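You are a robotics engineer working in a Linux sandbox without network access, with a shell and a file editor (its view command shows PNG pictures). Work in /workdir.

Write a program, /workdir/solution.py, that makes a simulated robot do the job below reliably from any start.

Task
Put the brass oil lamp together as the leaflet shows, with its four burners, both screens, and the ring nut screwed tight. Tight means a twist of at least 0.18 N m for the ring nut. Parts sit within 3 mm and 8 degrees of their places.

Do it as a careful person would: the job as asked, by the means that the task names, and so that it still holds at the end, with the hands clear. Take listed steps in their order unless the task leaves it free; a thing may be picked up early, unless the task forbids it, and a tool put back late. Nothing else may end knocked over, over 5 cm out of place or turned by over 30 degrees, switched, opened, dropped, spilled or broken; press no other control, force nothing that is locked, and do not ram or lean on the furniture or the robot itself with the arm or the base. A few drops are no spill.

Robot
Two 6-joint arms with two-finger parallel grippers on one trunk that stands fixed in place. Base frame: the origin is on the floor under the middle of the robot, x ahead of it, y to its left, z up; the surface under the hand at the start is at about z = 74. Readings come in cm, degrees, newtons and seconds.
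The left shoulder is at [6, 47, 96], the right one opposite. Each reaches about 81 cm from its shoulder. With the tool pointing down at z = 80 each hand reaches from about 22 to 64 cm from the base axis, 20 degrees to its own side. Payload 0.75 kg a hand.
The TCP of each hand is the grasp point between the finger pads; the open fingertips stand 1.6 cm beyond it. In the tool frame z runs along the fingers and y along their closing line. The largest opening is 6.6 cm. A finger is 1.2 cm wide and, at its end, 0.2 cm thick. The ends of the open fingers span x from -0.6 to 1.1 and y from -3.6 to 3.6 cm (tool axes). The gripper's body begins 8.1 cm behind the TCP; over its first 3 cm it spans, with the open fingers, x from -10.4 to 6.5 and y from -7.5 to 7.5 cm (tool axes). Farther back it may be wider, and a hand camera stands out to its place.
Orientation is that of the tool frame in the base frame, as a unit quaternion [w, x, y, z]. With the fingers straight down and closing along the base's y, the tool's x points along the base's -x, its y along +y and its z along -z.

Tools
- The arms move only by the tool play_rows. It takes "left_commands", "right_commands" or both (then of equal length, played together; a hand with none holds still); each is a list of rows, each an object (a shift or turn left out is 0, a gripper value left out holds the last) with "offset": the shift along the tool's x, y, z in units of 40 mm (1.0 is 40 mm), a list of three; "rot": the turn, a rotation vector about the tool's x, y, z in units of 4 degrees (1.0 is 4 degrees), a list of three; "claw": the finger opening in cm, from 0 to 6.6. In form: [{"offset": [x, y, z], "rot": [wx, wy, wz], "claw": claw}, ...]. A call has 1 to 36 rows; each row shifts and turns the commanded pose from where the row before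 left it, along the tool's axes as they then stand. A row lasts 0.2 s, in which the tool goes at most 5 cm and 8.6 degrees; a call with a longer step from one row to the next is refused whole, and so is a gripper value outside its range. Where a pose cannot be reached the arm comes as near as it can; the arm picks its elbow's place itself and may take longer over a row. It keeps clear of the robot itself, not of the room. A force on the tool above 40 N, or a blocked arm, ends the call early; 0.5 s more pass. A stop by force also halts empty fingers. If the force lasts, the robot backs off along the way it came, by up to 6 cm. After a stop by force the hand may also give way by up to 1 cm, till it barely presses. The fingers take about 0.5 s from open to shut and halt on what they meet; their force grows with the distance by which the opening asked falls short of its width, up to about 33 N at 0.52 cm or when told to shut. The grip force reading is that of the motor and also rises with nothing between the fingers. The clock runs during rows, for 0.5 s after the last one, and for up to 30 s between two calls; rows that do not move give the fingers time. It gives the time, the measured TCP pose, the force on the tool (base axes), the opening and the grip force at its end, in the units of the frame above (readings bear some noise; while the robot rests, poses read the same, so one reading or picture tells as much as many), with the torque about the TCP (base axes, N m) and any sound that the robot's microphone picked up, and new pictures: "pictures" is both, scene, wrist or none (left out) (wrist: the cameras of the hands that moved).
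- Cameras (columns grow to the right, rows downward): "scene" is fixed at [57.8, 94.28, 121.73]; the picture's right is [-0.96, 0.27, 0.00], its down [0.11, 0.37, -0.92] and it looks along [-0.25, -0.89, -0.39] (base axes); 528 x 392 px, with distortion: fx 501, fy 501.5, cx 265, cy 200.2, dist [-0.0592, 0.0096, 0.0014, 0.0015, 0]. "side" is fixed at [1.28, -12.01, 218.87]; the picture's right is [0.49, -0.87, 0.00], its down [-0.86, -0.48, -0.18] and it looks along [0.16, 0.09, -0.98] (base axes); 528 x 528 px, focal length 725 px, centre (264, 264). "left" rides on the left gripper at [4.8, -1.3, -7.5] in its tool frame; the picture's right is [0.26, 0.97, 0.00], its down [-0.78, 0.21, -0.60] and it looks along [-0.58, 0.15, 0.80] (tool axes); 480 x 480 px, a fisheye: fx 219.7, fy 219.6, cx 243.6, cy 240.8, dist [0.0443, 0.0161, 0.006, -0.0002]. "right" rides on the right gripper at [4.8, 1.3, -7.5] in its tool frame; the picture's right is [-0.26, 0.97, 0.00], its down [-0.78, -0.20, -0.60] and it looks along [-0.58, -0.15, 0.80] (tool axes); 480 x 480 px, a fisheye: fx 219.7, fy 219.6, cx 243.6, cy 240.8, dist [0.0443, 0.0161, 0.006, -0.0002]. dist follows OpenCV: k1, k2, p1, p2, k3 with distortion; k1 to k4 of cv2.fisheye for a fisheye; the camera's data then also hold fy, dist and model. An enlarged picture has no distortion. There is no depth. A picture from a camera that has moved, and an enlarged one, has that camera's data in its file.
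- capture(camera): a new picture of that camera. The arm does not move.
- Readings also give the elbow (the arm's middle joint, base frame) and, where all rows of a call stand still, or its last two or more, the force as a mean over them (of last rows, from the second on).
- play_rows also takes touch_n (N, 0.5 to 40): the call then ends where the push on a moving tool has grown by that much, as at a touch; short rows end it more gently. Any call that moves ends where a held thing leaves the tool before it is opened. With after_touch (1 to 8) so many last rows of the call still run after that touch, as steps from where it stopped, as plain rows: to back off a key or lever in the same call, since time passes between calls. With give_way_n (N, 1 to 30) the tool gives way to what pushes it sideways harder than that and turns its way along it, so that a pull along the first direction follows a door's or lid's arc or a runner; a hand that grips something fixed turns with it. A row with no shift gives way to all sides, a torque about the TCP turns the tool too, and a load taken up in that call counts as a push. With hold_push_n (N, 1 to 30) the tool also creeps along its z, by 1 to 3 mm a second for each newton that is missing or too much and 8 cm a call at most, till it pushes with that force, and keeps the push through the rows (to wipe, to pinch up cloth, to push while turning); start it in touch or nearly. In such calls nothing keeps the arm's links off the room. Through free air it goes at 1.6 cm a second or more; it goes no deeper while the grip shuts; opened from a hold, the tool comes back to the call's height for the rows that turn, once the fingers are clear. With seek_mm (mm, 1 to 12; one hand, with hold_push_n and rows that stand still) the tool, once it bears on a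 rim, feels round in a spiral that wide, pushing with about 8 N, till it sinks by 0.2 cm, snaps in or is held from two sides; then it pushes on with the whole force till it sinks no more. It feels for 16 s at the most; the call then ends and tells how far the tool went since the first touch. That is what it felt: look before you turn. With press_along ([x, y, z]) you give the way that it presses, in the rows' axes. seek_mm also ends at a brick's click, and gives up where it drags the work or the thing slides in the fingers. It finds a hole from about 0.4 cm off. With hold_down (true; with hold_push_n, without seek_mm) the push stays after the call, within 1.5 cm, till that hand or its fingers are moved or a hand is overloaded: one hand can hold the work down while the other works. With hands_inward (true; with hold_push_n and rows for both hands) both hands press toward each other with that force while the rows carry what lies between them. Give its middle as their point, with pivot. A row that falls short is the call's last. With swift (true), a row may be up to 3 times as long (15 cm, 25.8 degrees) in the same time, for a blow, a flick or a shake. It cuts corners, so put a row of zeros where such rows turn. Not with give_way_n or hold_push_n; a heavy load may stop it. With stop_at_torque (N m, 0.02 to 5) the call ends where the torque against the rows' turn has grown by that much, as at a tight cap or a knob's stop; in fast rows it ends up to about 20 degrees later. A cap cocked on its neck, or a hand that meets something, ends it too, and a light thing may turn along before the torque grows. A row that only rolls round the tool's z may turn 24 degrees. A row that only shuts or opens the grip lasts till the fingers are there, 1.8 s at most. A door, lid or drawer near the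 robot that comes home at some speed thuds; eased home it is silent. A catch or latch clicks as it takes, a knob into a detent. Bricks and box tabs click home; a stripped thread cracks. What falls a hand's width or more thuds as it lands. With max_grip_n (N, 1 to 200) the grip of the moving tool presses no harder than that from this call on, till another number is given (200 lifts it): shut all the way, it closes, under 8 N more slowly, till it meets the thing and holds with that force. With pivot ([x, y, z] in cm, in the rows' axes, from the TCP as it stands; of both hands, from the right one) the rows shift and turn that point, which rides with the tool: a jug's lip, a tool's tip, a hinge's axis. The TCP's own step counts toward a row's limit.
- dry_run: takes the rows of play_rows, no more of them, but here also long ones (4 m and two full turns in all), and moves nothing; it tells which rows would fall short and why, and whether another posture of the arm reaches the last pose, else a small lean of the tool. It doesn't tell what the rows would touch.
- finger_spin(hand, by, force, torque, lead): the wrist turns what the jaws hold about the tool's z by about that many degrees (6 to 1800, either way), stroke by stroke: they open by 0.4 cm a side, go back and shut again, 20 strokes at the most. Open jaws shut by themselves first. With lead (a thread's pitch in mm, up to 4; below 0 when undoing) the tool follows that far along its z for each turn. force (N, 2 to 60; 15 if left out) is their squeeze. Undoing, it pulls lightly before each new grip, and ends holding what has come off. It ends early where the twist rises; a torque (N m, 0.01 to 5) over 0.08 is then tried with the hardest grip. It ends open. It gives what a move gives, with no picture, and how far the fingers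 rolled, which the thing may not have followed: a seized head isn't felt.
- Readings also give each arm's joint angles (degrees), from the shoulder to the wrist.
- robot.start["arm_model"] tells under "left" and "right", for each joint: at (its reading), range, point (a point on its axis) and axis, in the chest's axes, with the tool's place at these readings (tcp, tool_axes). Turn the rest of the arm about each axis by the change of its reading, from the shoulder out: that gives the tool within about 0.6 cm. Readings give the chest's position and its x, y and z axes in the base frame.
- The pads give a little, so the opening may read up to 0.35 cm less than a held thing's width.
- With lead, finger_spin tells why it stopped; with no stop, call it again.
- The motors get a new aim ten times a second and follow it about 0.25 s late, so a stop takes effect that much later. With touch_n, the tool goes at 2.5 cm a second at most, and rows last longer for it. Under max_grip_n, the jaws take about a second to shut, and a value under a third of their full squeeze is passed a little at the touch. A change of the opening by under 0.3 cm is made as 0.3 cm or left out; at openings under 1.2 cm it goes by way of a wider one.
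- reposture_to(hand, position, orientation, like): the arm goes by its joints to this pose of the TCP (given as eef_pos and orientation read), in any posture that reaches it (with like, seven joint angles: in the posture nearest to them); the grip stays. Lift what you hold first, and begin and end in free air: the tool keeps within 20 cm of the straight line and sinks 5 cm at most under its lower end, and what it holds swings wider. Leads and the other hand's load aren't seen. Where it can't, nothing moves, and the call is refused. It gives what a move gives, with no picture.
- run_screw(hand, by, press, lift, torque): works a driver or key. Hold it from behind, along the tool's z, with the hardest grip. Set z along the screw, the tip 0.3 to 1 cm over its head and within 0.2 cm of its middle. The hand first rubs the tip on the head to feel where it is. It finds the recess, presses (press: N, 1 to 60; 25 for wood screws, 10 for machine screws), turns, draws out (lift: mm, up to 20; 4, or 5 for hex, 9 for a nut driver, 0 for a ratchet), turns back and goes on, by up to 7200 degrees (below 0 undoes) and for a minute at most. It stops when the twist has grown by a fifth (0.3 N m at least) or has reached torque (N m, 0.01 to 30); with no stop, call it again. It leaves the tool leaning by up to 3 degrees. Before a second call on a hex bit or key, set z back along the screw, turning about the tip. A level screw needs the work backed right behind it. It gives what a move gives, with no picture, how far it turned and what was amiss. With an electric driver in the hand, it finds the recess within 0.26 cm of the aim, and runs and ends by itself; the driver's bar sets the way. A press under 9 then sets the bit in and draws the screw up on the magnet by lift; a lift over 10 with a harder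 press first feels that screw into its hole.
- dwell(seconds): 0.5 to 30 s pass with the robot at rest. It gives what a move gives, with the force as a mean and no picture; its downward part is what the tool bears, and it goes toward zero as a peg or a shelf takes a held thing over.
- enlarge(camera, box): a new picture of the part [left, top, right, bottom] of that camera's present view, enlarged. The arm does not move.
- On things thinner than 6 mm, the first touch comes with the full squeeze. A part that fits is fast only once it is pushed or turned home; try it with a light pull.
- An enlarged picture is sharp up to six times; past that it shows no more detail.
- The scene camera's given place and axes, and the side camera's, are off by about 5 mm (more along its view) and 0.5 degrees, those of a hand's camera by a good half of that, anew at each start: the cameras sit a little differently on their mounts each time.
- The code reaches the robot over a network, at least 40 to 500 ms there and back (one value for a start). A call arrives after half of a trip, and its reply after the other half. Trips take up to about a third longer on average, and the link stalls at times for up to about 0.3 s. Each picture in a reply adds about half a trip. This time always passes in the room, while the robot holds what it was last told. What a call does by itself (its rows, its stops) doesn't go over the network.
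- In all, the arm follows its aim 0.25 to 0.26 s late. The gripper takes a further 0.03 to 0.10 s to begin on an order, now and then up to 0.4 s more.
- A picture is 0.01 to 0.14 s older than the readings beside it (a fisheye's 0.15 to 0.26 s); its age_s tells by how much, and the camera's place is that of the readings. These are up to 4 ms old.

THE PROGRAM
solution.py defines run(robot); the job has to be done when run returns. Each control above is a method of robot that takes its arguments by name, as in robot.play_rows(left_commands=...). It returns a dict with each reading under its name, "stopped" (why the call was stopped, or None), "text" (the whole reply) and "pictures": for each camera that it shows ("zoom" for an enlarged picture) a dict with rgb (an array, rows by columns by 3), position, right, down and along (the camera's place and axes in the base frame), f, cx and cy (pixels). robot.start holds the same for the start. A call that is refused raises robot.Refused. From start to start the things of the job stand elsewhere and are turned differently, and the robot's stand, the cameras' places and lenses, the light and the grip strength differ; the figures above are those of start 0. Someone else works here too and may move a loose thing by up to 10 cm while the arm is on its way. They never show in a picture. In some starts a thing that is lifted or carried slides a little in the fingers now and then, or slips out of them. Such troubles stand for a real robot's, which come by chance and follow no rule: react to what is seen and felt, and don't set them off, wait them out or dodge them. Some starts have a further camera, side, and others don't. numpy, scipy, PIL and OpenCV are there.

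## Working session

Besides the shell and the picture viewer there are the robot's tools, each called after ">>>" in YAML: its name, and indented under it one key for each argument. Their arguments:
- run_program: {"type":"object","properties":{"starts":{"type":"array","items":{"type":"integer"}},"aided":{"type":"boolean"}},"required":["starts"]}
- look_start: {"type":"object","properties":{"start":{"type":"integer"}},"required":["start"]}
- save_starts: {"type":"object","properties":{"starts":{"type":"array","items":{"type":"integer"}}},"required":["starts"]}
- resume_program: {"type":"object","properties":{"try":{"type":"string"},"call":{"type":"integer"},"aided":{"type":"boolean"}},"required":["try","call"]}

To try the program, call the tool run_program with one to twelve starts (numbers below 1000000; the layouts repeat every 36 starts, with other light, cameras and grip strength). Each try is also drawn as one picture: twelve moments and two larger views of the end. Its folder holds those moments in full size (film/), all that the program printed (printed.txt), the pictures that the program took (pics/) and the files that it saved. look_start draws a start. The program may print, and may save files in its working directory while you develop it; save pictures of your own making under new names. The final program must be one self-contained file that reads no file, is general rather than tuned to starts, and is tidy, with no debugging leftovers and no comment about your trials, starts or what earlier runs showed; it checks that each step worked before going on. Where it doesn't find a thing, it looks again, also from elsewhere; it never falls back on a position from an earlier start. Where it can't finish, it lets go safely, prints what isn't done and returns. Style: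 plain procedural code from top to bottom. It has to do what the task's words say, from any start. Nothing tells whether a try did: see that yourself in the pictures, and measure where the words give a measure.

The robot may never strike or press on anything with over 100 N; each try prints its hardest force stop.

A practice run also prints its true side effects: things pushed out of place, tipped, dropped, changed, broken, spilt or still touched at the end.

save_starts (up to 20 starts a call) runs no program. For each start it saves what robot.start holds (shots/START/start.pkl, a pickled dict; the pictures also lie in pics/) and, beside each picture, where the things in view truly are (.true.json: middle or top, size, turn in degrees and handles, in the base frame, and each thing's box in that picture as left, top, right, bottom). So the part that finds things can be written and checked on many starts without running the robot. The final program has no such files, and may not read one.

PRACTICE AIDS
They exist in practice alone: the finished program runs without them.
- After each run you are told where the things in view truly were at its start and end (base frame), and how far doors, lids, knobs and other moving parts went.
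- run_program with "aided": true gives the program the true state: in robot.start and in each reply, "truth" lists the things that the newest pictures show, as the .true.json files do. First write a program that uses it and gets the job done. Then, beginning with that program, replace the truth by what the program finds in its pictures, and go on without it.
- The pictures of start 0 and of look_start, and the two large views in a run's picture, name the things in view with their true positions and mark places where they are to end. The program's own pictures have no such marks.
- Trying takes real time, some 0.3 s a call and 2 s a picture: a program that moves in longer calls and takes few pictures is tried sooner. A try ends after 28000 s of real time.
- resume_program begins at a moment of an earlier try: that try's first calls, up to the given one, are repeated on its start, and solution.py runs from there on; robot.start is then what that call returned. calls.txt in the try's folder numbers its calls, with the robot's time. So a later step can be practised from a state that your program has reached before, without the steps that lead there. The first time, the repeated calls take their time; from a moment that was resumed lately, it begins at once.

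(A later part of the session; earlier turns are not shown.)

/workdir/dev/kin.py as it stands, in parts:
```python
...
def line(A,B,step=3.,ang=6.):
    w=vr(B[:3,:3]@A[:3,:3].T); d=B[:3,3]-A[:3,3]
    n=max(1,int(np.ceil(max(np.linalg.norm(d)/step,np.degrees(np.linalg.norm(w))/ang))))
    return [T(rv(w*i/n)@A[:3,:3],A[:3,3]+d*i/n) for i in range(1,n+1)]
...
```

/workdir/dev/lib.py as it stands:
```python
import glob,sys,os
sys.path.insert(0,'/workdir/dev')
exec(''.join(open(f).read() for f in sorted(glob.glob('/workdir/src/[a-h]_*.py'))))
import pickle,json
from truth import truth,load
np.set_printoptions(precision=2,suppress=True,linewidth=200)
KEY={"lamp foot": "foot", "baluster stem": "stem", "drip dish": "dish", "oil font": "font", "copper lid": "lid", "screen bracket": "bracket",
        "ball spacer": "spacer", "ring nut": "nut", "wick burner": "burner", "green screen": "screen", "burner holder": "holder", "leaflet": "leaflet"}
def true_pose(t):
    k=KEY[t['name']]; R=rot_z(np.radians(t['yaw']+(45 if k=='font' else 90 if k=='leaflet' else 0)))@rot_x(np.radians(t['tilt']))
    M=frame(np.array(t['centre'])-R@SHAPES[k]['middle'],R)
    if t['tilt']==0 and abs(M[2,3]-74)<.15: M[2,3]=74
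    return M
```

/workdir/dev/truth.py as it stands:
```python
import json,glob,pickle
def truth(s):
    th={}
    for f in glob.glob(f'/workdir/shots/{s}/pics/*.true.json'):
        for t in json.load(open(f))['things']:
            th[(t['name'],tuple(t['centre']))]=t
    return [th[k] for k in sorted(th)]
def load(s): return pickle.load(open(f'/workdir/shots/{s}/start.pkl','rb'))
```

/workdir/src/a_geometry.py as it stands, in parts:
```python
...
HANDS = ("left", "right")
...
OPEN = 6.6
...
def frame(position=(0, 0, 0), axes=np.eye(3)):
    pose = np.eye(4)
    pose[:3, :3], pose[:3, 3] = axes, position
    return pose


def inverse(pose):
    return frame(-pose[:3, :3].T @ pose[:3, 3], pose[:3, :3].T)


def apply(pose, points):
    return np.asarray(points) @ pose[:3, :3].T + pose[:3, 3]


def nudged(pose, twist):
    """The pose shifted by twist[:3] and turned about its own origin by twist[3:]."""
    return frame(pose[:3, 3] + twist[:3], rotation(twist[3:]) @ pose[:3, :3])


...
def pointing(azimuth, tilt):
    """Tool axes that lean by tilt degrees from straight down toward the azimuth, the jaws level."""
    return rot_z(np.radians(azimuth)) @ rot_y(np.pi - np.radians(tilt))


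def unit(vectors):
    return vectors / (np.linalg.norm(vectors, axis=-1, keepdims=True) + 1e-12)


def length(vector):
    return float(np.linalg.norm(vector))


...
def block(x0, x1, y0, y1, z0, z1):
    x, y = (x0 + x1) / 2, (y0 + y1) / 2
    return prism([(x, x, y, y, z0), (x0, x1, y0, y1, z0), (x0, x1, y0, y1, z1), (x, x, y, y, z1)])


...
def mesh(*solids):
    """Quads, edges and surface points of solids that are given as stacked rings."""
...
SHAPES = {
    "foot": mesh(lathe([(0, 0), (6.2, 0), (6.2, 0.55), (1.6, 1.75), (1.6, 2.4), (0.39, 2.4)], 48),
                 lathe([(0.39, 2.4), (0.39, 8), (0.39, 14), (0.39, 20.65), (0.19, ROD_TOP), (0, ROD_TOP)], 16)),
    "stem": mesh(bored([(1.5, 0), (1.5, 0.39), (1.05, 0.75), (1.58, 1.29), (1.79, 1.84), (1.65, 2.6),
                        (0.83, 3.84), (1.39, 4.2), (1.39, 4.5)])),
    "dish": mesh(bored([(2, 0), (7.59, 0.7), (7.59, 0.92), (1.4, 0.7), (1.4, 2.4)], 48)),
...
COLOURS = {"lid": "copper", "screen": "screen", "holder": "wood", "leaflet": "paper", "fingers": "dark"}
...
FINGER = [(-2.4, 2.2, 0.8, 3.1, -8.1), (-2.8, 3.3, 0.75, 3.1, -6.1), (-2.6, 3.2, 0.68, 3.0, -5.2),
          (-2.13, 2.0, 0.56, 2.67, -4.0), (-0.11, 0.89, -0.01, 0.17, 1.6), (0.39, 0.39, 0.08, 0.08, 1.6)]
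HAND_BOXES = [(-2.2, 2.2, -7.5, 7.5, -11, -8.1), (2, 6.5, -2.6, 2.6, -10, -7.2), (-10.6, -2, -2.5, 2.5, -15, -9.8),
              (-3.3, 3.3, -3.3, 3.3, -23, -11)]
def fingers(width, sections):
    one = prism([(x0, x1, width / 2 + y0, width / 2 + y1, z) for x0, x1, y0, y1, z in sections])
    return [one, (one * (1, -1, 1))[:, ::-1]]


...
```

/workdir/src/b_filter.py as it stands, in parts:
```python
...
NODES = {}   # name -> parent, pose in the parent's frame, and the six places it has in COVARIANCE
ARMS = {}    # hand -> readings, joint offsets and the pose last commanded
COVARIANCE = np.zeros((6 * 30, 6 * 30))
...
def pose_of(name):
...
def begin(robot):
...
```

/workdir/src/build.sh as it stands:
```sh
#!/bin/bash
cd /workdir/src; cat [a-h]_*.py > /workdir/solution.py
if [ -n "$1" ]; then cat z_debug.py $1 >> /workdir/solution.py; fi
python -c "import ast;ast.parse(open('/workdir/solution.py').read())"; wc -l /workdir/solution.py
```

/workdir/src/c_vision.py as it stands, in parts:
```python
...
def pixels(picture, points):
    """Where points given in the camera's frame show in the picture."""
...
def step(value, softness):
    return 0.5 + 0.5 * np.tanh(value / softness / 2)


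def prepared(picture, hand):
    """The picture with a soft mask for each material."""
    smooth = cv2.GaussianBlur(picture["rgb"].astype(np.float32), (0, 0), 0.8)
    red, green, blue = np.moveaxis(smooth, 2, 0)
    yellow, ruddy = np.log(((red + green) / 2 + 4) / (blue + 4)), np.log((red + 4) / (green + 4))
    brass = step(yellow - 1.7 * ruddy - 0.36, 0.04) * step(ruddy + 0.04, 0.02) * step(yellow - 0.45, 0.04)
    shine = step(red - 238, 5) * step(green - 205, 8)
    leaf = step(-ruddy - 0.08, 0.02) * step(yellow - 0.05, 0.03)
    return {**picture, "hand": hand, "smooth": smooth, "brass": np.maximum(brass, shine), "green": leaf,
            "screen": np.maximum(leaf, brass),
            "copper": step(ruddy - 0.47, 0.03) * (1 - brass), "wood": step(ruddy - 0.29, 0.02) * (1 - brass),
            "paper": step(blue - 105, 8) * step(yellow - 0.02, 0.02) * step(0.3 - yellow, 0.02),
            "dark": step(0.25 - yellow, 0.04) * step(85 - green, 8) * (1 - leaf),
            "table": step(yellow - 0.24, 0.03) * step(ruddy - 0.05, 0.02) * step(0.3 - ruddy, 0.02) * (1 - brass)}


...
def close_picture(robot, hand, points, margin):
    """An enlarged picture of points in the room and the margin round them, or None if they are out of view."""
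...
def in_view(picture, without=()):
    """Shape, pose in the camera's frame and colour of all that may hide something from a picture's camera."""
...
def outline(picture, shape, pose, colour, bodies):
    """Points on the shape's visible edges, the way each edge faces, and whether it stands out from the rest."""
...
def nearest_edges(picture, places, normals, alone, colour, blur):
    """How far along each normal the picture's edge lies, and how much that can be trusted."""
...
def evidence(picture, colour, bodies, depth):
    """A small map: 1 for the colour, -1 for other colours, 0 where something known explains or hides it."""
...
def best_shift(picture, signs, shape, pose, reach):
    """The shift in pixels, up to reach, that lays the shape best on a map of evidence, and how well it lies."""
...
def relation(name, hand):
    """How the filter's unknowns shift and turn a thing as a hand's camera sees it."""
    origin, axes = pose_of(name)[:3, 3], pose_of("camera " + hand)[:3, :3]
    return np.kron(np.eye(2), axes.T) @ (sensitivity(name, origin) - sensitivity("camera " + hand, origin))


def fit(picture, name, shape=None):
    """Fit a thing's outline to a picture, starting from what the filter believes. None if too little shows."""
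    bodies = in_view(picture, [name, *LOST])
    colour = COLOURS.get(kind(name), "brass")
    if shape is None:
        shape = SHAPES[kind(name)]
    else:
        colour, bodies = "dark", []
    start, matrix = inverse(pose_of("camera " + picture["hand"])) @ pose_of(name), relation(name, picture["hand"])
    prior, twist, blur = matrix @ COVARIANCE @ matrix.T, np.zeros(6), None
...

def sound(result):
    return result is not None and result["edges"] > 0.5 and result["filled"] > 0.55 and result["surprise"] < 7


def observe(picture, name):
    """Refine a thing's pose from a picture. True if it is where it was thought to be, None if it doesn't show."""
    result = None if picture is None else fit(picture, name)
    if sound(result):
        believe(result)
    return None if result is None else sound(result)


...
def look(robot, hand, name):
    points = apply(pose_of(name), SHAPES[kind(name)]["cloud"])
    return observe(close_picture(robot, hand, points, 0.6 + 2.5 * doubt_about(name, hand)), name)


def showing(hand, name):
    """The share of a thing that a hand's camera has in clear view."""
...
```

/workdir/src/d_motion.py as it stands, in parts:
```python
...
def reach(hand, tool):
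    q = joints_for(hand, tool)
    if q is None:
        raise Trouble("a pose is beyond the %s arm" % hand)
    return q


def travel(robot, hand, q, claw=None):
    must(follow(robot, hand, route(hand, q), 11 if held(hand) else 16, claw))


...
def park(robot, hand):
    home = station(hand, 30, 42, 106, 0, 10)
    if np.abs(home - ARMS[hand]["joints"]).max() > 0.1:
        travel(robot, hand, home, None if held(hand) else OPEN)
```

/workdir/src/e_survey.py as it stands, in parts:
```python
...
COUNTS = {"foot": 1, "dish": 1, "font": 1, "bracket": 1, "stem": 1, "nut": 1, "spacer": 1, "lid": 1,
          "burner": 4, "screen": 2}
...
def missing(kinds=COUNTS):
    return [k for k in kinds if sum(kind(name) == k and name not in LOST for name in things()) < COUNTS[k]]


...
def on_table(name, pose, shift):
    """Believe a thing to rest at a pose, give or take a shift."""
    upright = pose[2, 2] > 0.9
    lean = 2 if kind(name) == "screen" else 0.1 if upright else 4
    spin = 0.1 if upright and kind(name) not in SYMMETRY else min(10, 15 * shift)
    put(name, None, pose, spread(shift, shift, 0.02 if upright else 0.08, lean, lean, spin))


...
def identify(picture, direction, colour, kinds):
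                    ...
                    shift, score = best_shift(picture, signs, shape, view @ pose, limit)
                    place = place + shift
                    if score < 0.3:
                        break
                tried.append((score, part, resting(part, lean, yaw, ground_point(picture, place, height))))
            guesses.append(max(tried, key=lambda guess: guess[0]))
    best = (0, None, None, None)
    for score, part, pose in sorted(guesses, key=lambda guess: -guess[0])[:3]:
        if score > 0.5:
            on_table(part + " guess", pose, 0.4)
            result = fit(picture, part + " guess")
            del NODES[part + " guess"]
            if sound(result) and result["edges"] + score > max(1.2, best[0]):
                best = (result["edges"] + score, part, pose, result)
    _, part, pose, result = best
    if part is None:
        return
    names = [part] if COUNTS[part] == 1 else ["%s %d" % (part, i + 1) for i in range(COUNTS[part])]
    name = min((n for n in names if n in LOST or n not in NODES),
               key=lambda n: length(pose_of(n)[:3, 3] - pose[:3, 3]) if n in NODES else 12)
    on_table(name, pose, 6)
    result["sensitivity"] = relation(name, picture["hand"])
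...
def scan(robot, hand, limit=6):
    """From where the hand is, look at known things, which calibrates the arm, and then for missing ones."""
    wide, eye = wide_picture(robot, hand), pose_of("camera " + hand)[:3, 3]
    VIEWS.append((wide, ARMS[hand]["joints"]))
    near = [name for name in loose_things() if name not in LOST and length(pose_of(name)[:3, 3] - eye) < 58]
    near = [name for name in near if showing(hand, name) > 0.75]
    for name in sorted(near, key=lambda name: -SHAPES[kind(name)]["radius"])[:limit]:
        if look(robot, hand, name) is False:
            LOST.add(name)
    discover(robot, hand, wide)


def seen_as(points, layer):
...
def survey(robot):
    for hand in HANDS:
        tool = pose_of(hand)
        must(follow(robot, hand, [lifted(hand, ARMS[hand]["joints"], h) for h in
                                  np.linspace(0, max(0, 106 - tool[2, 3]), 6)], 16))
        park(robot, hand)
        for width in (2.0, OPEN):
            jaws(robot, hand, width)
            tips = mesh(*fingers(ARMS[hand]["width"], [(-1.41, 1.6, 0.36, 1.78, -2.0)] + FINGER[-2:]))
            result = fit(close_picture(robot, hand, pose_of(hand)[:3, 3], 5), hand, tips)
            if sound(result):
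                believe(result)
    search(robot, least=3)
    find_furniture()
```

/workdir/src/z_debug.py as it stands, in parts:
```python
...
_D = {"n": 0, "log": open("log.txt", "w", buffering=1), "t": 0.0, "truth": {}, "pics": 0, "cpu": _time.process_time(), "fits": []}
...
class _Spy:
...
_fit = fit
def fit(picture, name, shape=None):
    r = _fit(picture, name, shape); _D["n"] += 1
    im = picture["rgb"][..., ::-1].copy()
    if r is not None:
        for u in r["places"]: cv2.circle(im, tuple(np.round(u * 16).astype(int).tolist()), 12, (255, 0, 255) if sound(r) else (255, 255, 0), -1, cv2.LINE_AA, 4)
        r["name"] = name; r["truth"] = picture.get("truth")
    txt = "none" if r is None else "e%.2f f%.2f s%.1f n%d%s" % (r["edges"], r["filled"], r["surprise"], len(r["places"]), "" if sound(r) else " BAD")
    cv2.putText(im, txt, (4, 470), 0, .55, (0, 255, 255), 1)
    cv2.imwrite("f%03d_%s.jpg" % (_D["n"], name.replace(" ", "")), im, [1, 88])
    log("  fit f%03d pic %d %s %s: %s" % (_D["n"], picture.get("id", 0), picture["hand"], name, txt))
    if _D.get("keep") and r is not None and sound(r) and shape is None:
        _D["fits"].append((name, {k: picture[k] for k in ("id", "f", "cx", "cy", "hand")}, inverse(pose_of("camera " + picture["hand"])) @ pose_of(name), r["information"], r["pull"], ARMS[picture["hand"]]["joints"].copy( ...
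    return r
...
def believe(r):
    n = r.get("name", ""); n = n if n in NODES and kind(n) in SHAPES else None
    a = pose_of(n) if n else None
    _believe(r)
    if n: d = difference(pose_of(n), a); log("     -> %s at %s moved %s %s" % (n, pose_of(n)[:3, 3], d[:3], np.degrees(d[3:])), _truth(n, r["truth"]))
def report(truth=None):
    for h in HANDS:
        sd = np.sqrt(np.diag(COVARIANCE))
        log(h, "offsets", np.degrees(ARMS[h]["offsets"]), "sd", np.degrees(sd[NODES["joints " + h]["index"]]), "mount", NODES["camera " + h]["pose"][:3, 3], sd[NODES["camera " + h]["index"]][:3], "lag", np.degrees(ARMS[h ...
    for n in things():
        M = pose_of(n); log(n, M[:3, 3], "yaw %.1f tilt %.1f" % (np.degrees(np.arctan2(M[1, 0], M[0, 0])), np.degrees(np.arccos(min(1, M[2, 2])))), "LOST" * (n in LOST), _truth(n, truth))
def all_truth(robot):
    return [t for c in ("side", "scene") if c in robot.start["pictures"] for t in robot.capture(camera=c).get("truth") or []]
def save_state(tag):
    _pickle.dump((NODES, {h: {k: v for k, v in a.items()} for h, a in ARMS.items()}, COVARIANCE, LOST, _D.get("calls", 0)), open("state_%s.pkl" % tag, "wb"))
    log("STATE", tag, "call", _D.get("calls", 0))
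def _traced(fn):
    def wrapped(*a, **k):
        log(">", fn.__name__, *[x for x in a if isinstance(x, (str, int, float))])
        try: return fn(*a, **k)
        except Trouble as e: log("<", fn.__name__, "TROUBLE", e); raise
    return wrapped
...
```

View /workdir/dev/g.png

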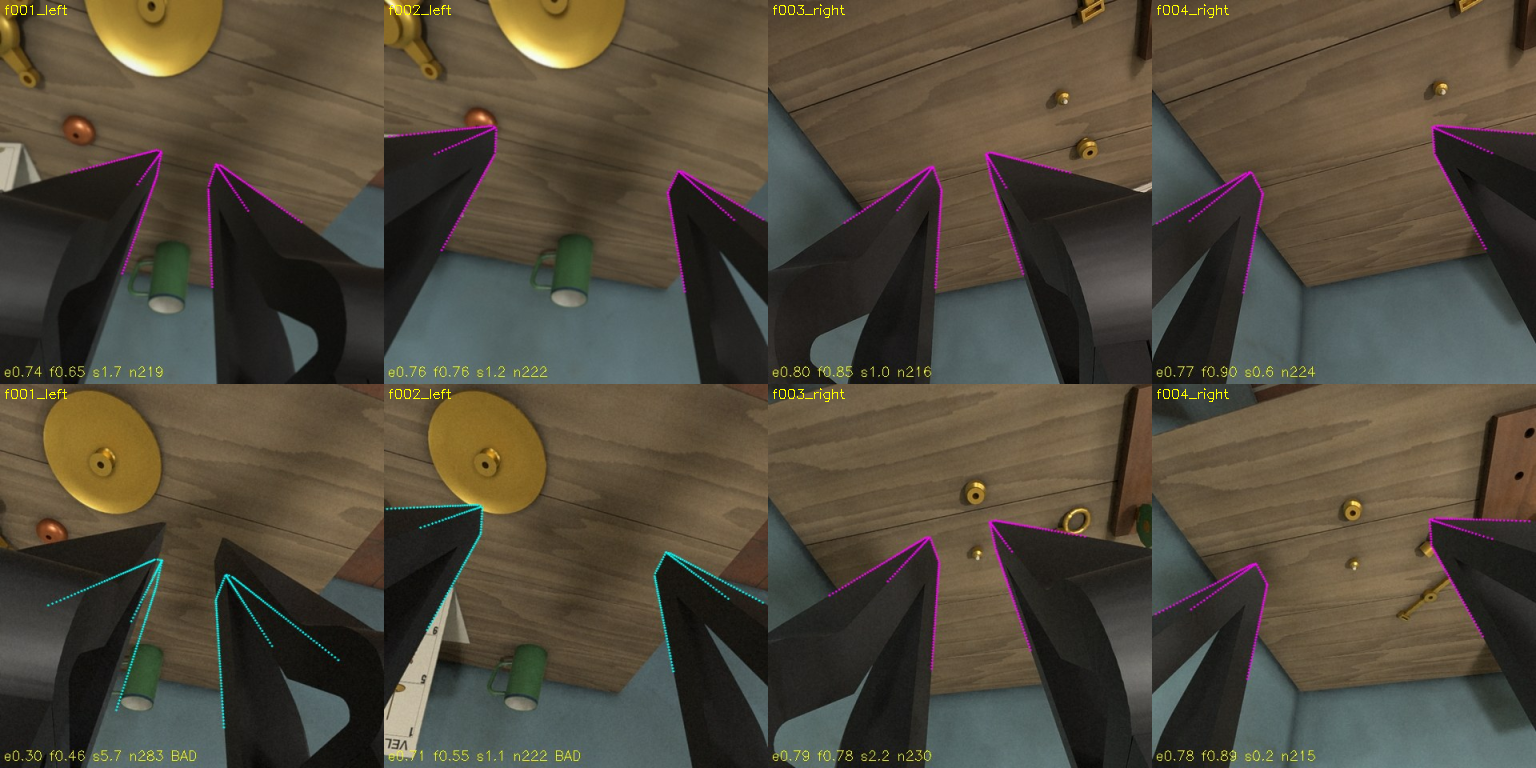

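```bash
cd /workdir/src; python - <<'E'
import re
p='c_vision.py'; s=open(p).read()
s=s.replace('''"dark": step(0.25 - yellow, 0.04) * step(85 - green, 8) * (1 - leaf),''','''"dark": step(0.62 - yellow - green / 180, 0.04) * step(72 - green, 6) * (1 - leaf),''')
a=s.index('def fit(picture'); b=s.index('def sound(')
s=s[:a]+'''def model_error(points, origin):
    """The covariance of what a fit gets wrong however sharp the picture: shapes and edges are not exact."""
    centre = points.mean(0)
    size, ray = np.sqrt(points.var(0).sum()), unit(centre)
    depth = length(centre) * (0.003 + 0.012 / size)
    error = np.diag(np.square([0.012 + 0.0006 * length(centre)] * 3 + [0.002 + 0.012 / size] * 3))
    error[:3, :3] += depth ** 2 * np.outer(ray, ray)
    lever = np.eye(6)
    lever[:3, 3:] = np.cross(np.eye(3), origin - centre).T
    return lever @ error @ lever.T


def fit(picture, name):
    """Fit a part's or the own fingers' outline to a picture, from what the filter believes. None if too little shows."""
    if name in HANDS:
        shape, colour, bodies = mesh(*fingers(ARMS[name]["width"], FINGER)), "dark", []
    else:
        shape, colour, bodies = SHAPES[kind(name)], COLOURS.get(kind(name), "brass"), in_view(picture, [name, *LOST])
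    start, matrix = inverse(pose_of("camera " + picture["hand"])) @ pose_of(name), relation(name, picture["hand"])
    prior, twist, blur = matrix @ COVARIANCE @ matrix.T, np.zeros(6), None
    for round_ in range(14):
        pose = nudged(start, twist)
        if round_ in (0, 1, 4, 8, 12):
            local, normals, alone = outline(picture, shape, pose, colour, bodies)
            if name in HANDS:
                local, normals, alone = (values[alone & (local[:, 2] > -2.5)] for values in (local, normals, alone))
            if len(local) < 15:
                return None
        points = apply(pose, local)
        places = pixels(picture, points)
        slopes = np.stack([((pixels(picture, points + e) - places) * normals).sum(1) for e in np.eye(3) * 1e-3], 1) * 1e3
        slopes = np.c_[slopes, np.cross(points - pose[:3, 3], slopes)]
        if blur is None:
            doubt = np.sqrt(np.percentile(((slopes @ prior) * slopes).sum(1), 85))
            blur, shift = np.clip(doubt, 4, 10), np.zeros(2)
            if doubt > 5 and name not in HANDS:
                signs = evidence(picture, colour, bodies, length(points.mean(0)))
                shift = best_shift(picture, signs, shape, pose, min(3.5 * doubt, 180))[0]
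            offsets, trust = normals @ shift, np.ones(len(places))
        else:
            offsets, trust = nearest_edges(picture, places, normals, alone, colour, blur)
            blur = max(1.5, blur * 0.82)
        noise = (0.7 * blur / 1.5) ** 2 + (0.012 * picture["f"] / points[:, 2]) ** 2
        weights = trust / noise * min(0.2, 25 / len(places))
        information = slopes.T @ (slopes * weights[:, None])
        pull = slopes.T @ (weights * (offsets + slopes @ twist))
        error = model_error(points, pose[:3, 3])
        push = np.linalg.solve(np.eye(6) + information @ (prior + error), pull)
        twist = (prior + error) @ push
    u, v = np.clip(places - 3 * normals, 0, np.array(picture["rgb"].shape[1::-1]) - 1).round().astype(int).T
    damping = np.linalg.inv(np.eye(6) + information @ error)
    return {"sensitivity": matrix, "information": damping @ information, "pull": damping @ pull, "places": places,
            "edges": float(np.average(trust, weights=0.3 + alone)), "filled": float(picture[colour][v, u].mean()),
            "surprise": float(np.sqrt(max(push @ twist, 0)))}


'''+s[b:]
open(p,'w').write(s)

p='e_survey.py'; s=open(p).read()
s=s.replace('''        if score > 0.5:
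            on_table(part + " guess", pose, 0.4)
            result = fit(picture, part + " guess")
            del NODES[part + " guess"]
            if sound(result) and result["edges"] + score > max(1.2, best[0]):
''','''        if score > 0.5 and all(length(pose_of(name)[:2, 3] - pose[:2, 3]) > 2.5
                               for name in things() if name not in LOST and kind(name) in COUNTS):
            on_table(part + " guess", pose, 0.4)
            result = fit(picture, part + " guess") if showing(picture["hand"], part + " guess") > 0.7 else None
            del NODES[part + " guess"]
            if sound(result) and result["edges"] > 0.6 and result["edges"] + score > max(1.3, best[0]):
''')
s=s.replace('''            tips = mesh(*fingers(ARMS[hand]["width"], [(-1.41, 1.6, 0.36, 1.78, -2.0)] + FINGER[-2:]))
            result = fit(close_picture(robot, hand, pose_of(hand)[:3, 3], 5), hand, tips)
            if sound(result):
                believe(result)
''','''            observe(close_picture(robot, hand, pose_of(hand)[:3, 3], 5), hand)
''')
s=s.replace('''        if look(robot, hand, name) is False:
            LOST.add(name)
''','''        if look(robot, hand, name) is False:
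            on_table(name, pose_of(name), 1.5)
            if look(robot, hand, name) is False:
                LOST.add(name)
''')
open(p,'w').write(s)
p='z_debug.py'; s=open(p).read()
s=s.replace('def fit(picture, name, shape=None):\n    r = _fit(picture, name, shape)','def fit(picture, name):\n    r = _fit(picture, name)').replace(' and shape is None:',' and name not in HANDS:')
s=s.replace('''def _traced(fn):''','''def load_state(path):
    n, a, c, l, calls = _pickle.load(open(path, "rb"))[:5]
    NODES.update(n); ARMS.update(a); COVARIANCE[:] = c; LOST.update(l); _D["calls"] = calls
def _traced(fn):''')
open(p,'w').write(s)
E
cat > x_hand.py <<'E'
def run(robot):
    robot = _Spy(robot); _D["keep"] = True
    try:
        begin(robot); survey(robot)
        tr = all_truth(robot); report(tr); _pickle.dump(_D["fits"], open("fits.pkl", "wb")); save_state("end")
        park(robot, "left"); park(robot, "right")
        for k, (az, tilt, w) in enumerate([(10, 20, 6.6), (10, 20, 2.0), (100, 0, 6.6)]):
            travel(robot, "right", reach("right", frame((38, -10, 102), pointing(az, tilt))), w)
            if k == 0: travel(robot, "left", reach("left", frame((33, 14, 108), pointing(-85, 55))), OPEN)
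            p = close_picture(robot, "left", apply(pose_of("right"), [(-2, 0, -8)]), 14)
            _pickle.dump(({a: p[a] for a in ("rgb", "f", "cx", "cy")}, inverse(pose_of("camera left")) @ pose_of("right"), ARMS["right"]["width"]), open("hand%d.pkl" % k, "wb"))
    except Exception: print(_tb.format_exc()[-900:])
    print("t", _D["t"], "pics", _D["pics"], "cpu", _time.process_time() - _D["cpu"], "missing", missing())
E
./build.sh x_hand.py
```

```text
1127 /workdir/solution.py
```

>>> run_program:
  starts: [0,7]
  aided: true

```text
start 0: the program ran to its end; ended at 97 s after 88 calls; force stops 0; side effects: none; picture: runs/010_start0/film.png
truly, at the start (base frame, cm): lamp foot middle [27.6, -0.4, 84.5], turned -89.0 degrees; baluster stem middle [20.4, 19.4, 76.2], turned -78.0 degrees; drip dish middle [30.9, 36.5, 75.2], turned 148.0 degrees; oil font middle [37.8, 18.6, 76.1], turned -2.0 degrees; wick burner middle [43.1, 4.8, 75.6], turned 166.0 degrees; wick burner middle [34.1, 9.1, 75.6], turned 20.0 degrees; wick burner middle [28.4, 14.6, 75.6], turned 82.0 degrees; wick burner middle [42.6, -31.1, 75.6], turned -30.0 degrees; copper lid middle [49.7, 27.9, 74.9], turned -88.0 degrees; screen bracket middle [26.5, -29.0, 74.7], turned 12.0 degrees; ball spacer middle [52.0, -27.6, 75.4], turned 48.0 degrees; green screen middle [37.1, -12.7, 78.2], turned -87.0 degrees; green screen middle [37.4, -18.7, 78.2], turned -87.0 degrees; ring nut middle [39.4, -2.5, 74.9], turned -165.0 degrees; burner holder middle [31.5, -15.7, 74.8], turned -87.0 degrees; leaflet middle [69.3, 0.9, 87.3], turned -76.0 degrees
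truly, at the end (base frame, cm): lamp foot middle [27.6, -0.4, 84.5], turned -89.0 degrees; baluster stem middle [20.4, 19.4, 76.2], turned -78.0 degrees; drip dish middle [30.9, 36.5, 75.2], turned 148.0 degrees; oil font middle [37.8, 18.6, 76.1], turned -2.0 degrees; wick burner middle [43.1, 4.8, 75.6], turned 166.0 degrees; wick burner middle [34.1, 9.1, 75.6], turned 20.0 degrees; wick burner middle [28.4, 14.6, 75.6], turned 82.0 degrees; wick burner middle [42.6, -31.1, 75.6], turned -30.0 degrees; copper lid middle [49.7, 27.9, 74.9], turned -88.0 degrees; screen bracket middle [26.5, -29.0, 74.7], turned 12.0 degrees; ball spacer middle [52.0, -27.6, 75.4], turned 48.0 degrees; green screen middle [37.1, -12.7, 78.2], turned -87.0 degrees; green screen middle [37.4, -18.7, 78.2], turned -87.0 degrees; ring nut middle [39.4, -2.5, 74.9], turned -165.0 degrees; burner holder middle [31.5, -15.7, 74.8], turned -87.0 degrees; leaflet middle [69.3, 0.9, 87.3], turned -76.0 degrees
t 96.6 pics 66 cpu 28.028384981 missing []

start 7: the program ran to its end; ended at 91 s after 83 calls; force stops 0; side effects: none; picture: runs/010_start7/film.png
truly, at the start (base frame, cm): lamp foot middle [36.5, 0.0, 84.5], turned 162.0 degrees; baluster stem middle [53.0, -4.3, 76.2], turned 172.0 degrees; drip dish middle [40.9, 31.0, 75.2], turned 79.0 degrees; oil font middle [56.3, 11.3, 76.1], turned -85.0 degrees; wick burner middle [62.9, -0.1, 75.6], turned -63.0 degrees; wick burner middle [61.4, -13.9, 75.6], turned -161.0 degrees; wick burner middle [46.8, 2.0, 75.6], turned 74.0 degrees; wick burner middle [50.4, -45.6, 75.6], turned -43.0 degrees; copper lid middle [55.2, 22.9, 74.9], turned -103.0 degrees; screen bracket middle [61.8, -32.3,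 74.7], turned 133.0 degrees; ball spacer middle [40.7, -43.9, 75.4], turned 6.0 degrees; green screen middle [48.5, -16.5, 78.2], turned -90.0 degrees; green screen middle [48.5, -22.5, 78.2], turned -90.0 degrees; ring nut middle [49.1, -31.0, 74.9], turned -147.0 degrees; burner holder middle [42.8, -19.2, 74.8], turned -90.0 degrees
truly, at the end (base frame, cm): lamp foot middle [36.5, 0.0, 84.5], turned 162.0 degrees; baluster stem middle [53.0, -4.3, 76.2], turned 172.0 degrees; drip dish middle [40.9, 31.0, 75.2], turned 79.0 degrees; oil font middle [56.3, 11.3, 76.1], turned -85.0 degrees; wick burner middle [62.9, -0.1, 75.6], turned -63.0 degrees; wick burner middle [61.4, -13.9, 75.6], turned -161.0 degrees; wick burner middle [46.8, 2.0, 75.6], turned 74.0 degrees; wick burner middle [50.4, -45.6, 75.6], turned -43.0 degrees; copper lid middle [55.2, 22.9, 74.9], turned -103.0 degrees; screen bracket middle [61.8, -32.3, 74.7], turned 133.0 degrees; ball spacer middle [40.7, -43.9, 75.4], turned 6.0 degrees; green screen middle [48.5, -16.5, 78.2], turned -90.0 degrees; green screen middle [48.5, -22.5, 78.2], turned -90.0 degrees; ring nut middle [49.1, -31.0, 74.9], turned -147.0 degrees; burner holder middle [42.8, -19.2, 74.8], turned -90.0 degrees
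t 91.1 pics 61 cpu 27.044187588 missing []
```

```bash
cd /workdir; for s in 0 7; do grep -v "fit f\|->" runs/010_start$s/log.txt | cut -c1-220 | tail -20; grep -c BAD runs/010_start$s/log.txt; head -4 runs/010_start$s/log.txt; done
cat > dev/h1.py <<'E'
from lib import *
ims=[]
for k in range(3):
    p,M,w=pickle.load(open(f'/workdir/runs/010_start0/hand{k}.pkl','rb'))
    im=cv2.resize(np.clip((p['rgb'][...,::-1]/255.)**0.55*255,0,255).astype(np.uint8),None,fx=1.4,fy=1.4,interpolation=cv2.INTER_CUBIC)
    sh=mesh(*fingers(w,FINGER),*[block(*b) for b in HAND_BOXES])
    U=(pixels(p,apply(M,sh['vertices']))+.5)*1.4-.5
    for (a,b),sp in zip(sh['edges'],sh['sharp']):
        if sp: cv2.line(im,tuple(U[a].astype(int).tolist()),tuple(U[b].astype(int).tolist()),(0,255,255),1,cv2.LINE_AA)
    ims.append(im)
cv2.imwrite('g.png',np.hstack(ims))
E
cd dev; python h1.py
```

```text
  74.5 > scan right
  74.5 left offsets [-0.1   0.09 -0.27  0.18  1.23 -0.51] sd [0.25 0.33 0.44 0.16 0.28 0.36] mount [ 5.17 -0.91 -7.44] [0.03 0.03 0.05] lag [[-0.81, -0.23, -0.61, 0.61, 0.22, -0.79], [-0.47, 0.5, 0.07, 0.88, 0.0, -0.46]]
  74.5 right offsets [ 0.04 -0.44  0.19 -0.59  1.25  2.25] sd [0.24 0.37 0.5  0.16 0.32 0.37] mount [ 4.92  1.19 -7.34] [0.03 0.03 0.05] lag [[0.34, -0.34, -0.37, -0.46, -0.16, 0.26], [0.23, 0.38, 0.16, -0.41, 0.11, 0.26
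  74.5 dish [30.67 36.56 74.  ] yaw 0.1 tilt 0.0  true [30.9, 36.5, 75.2] yaw 148.0 tilt 0 err [-0.23  0.06 -0.  ]
  74.5 font [37.43 18.49 74.  ] yaw 42.3 tilt 0.0  true [37.8, 18.6, 76.1] yaw -2.0 tilt 0 err [-0.37 -0.11 -0.  ]
  74.5 burner 1 [ 42.04 -31.25  74.  ] yaw -0.0 tilt 0.0  true [42.6, -31.1, 75.6] yaw -30.0 tilt 0 err [-0.56 -0.15 -0.  ]
  74.5 screen 1 [ 36.93 -18.75  74.6 ] yaw 92.8 tilt 0.2  true [37.4, -18.7, 78.2] yaw -87.0 tilt 0 err [-0.48 -0.06  0.05]
  74.5 nut [39.79 -5.49 75.51] yaw -165.3 tilt 101.6  true [39.4, -2.5, 74.9] yaw -165.0 tilt 101 err [-0.38 -0.14  0.01]
  74.5 spacer [ 51.51 -27.74  74.  ] yaw -0.0 tilt 0.0  true [52.0, -27.6, 75.4] yaw 48.0 tilt 0 err [-0.5  -0.14 -0.05]
  74.5 burner 2 [42.7   4.78 73.99] yaw 0.0 tilt 0.0  true [43.1, 4.8, 75.6] yaw 166.0 tilt 0 err [-0.4  -0.02 -0.01]
  74.5 burner 3 [33.67  9.13 74.  ] yaw 0.0 tilt 0.0  true [34.1, 9.1, 75.6] yaw 20.0 tilt 0 err [-0.43  0.04 -0.  ]
  74.5 lid [49.4  27.89 74.  ] yaw 0.0 tilt 0.0  true [49.7, 27.9, 74.9] yaw -88.0 tilt 0 err [-0.3  -0.01  0.  ]
  74.5 screen 2 [ 36.61 -12.87  74.61] yaw 92.8 tilt 0.4  true [37.1, -12.7, 78.2] yaw -87.0 tilt 0 err [-0.52 -0.17  0.06]
  74.5 foot [27.16 -0.39 74.  ] yaw 0.0 tilt 0.0  true [27.6, -0.4, 84.5] yaw -89.0 tilt 0 err [-0.44  0.01  0.05]
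  74.5 stem [20.04 19.46 74.  ] yaw 0.0 tilt 0.0  true [20.4, 19.4, 76.2] yaw -78.0 tilt 0 err [-0.36  0.06  0.05]
  74.5 burner 4 [27.94 14.6  74.  ] yaw 0.0 tilt 0.0  true [28.4, 14.6, 75.6] yaw 82.0 tilt 0 err [-0.46 -0.   -0.  ]
  74.5 bracket [ 25.96 -29.09  74.  ] yaw 12.2 tilt 0.0  true [26.5, -29.0, 74.7] yaw 12.0 tilt 0 err [-0.54 -0.09  0.05]
  74.5 leaflet [59.  -1.2 74. ] yaw 15.0 tilt 0.0  true [69.3, 0.9, 87.3] yaw -76.0 tilt 0 err [-1.46  0.27 -0.05]
  74.5 holder [ 31.07 -15.81  74.  ] yaw -90.0 tilt 0.0  true [31.5, -15.7, 74.8] yaw -87.0 tilt 0 err [-0.43 -0.11  0.05]
  74.5 STATE end call 80
10
   6.3   fit f001 pic 1 left left: e0.83 f0.98 s1.7 n109
   8.1   fit f002 pic 2 left left: e0.84 f0.99 s1.3 n191
  14.0   fit f003 pic 3 right right: e0.84 f0.99 s0.9 n110
  15.4   fit f004 pic 4 right right: e0.82 f0.99 s0.6 n190
  69.8 > scan right
  69.8 left offsets [-0.08 -0.21  0.18 -0.75  0.49 -0.01] sd [0.21 0.32 0.46 0.15 0.28 0.34] mount [ 4.71 -1.12 -7.49] [0.03 0.03 0.05] lag [[-0.81, -0.58, -0.35, 0.63, -0.09, -0.64], [-0.53, 0.42, 0.27, 0.95, 0.08, -0.3
  69.8 right offsets [ 0.47  0.06 -0.09 -2.18  3.05 -1.27] sd [0.22 0.33 0.48 0.15 0.3  0.34] mount [ 4.43  1.1  -7.01] [0.03 0.03 0.04] lag [[0.34, -0.83, -0.18, -0.33, -0.28, 0.29], [0.03, 0.26, 0.63, -0.38, -0.05, -0.
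  69.8 dish [40.57 30.83 74.  ] yaw -0.0 tilt 0.1  true [40.9, 31.0, 75.2] yaw 79.0 tilt 0 err [-0.33 -0.17  0.  ]
  69.8 bracket [ 61.06 -32.59  74.  ] yaw 133.1 tilt 0.0  true [61.8, -32.3, 74.7] yaw 133.0 tilt 0 err [-0.74 -0.29  0.05]
  69.8 spacer [ 39.84 -44.16  74.  ] yaw 0.0 tilt 0.0  true [40.7, -43.9, 75.4] yaw 6.0 tilt 0 err [-0.86 -0.26 -0.05]
  69.8 burner 1 [ 49.36 -45.91  74.  ] yaw -0.0 tilt 0.0  true [50.4, -45.6, 75.6] yaw -43.0 tilt 0 err [-1.04 -0.31 -0.  ]
  69.8 foot [35.9  -0.29 74.02] yaw -0.0 tilt 0.0  true [36.5, 0.0, 84.5] yaw 162.0 tilt 0 err [-0.61 -0.29  0.07]
  69.8 font [55.81 11.   74.  ] yaw 49.6 tilt 0.0  true [56.3, 11.3, 76.1] yaw -85.0 tilt 0 err [-0.49 -0.3  -0.  ]
  69.8 stem [52.4  -4.7  74.01] yaw -0.0 tilt 0.0  true [53.0, -4.3, 76.2] yaw 172.0 tilt 0 err [-0.6  -0.4   0.06]
  69.8 burner 2 [46.16  1.79 73.99] yaw 0.0 tilt 0.0  true [46.8, 2.0, 75.6] yaw 74.0 tilt 0 err [-0.64 -0.21 -0.01]
  69.8 burner 3 [62.26 -0.42 74.  ] yaw 0.0 tilt 0.0  true [62.9, -0.1, 75.6] yaw -63.0 tilt 0 err [-0.64 -0.32 -0.  ]
  69.8 lid [54.72 22.72 74.  ] yaw -0.0 tilt 0.0  true [55.2, 22.9, 74.9] yaw -103.0 tilt 0 err [-0.48 -0.18  0.  ]
  69.8 screen 1 [ 47.76 -22.82  74.6 ] yaw 89.8 tilt 0.1  true [48.5, -22.5, 78.2] yaw -90.0 tilt 0 err [-0.73 -0.32  0.05]
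  69.8 screen 2 [ 47.8  -16.8   74.59] yaw 89.8 tilt 0.0  true [48.5, -16.5, 78.2] yaw -90.0 tilt 0 err [-0.7  -0.29  0.04]
  69.8 nut [ 50.01 -33.86  75.46] yaw -147.6 tilt 102.1  true [49.1, -31.0, 74.9] yaw -147.0 tilt 101 err [-0.69 -0.39 -0.07]
  69.8 burner 4 [ 60.7  -14.35  74.  ] yaw 0.0 tilt 0.0  true [61.4, -13.9, 75.6] yaw -161.0 tilt 0 err [-0.7  -0.45 -0.  ]
  69.8 leaflet [69.8  2.4 74. ] yaw 9.0 tilt 0.0  
  69.8 holder [ 42.08 -19.61  74.  ] yaw -92.0 tilt 0.0  true [42.8, -19.2, 74.8] yaw -90.0 tilt 0 err [-0.72 -0.41  0.05]
  69.8 STATE end call 75
13
   6.0   fit f001 pic 1 left left: e0.85 f0.98 s1.1 n110
   7.8   fit f002 pic 2 left left: e0.84 f0.97 s0.6 n189
  13.0   fit f003 pic 3 right right: e0.85 f0.98 s2.2 n119
  14.4   fit f004 pic 4 right right: e0.83 f0.96 s0.3 n184
```

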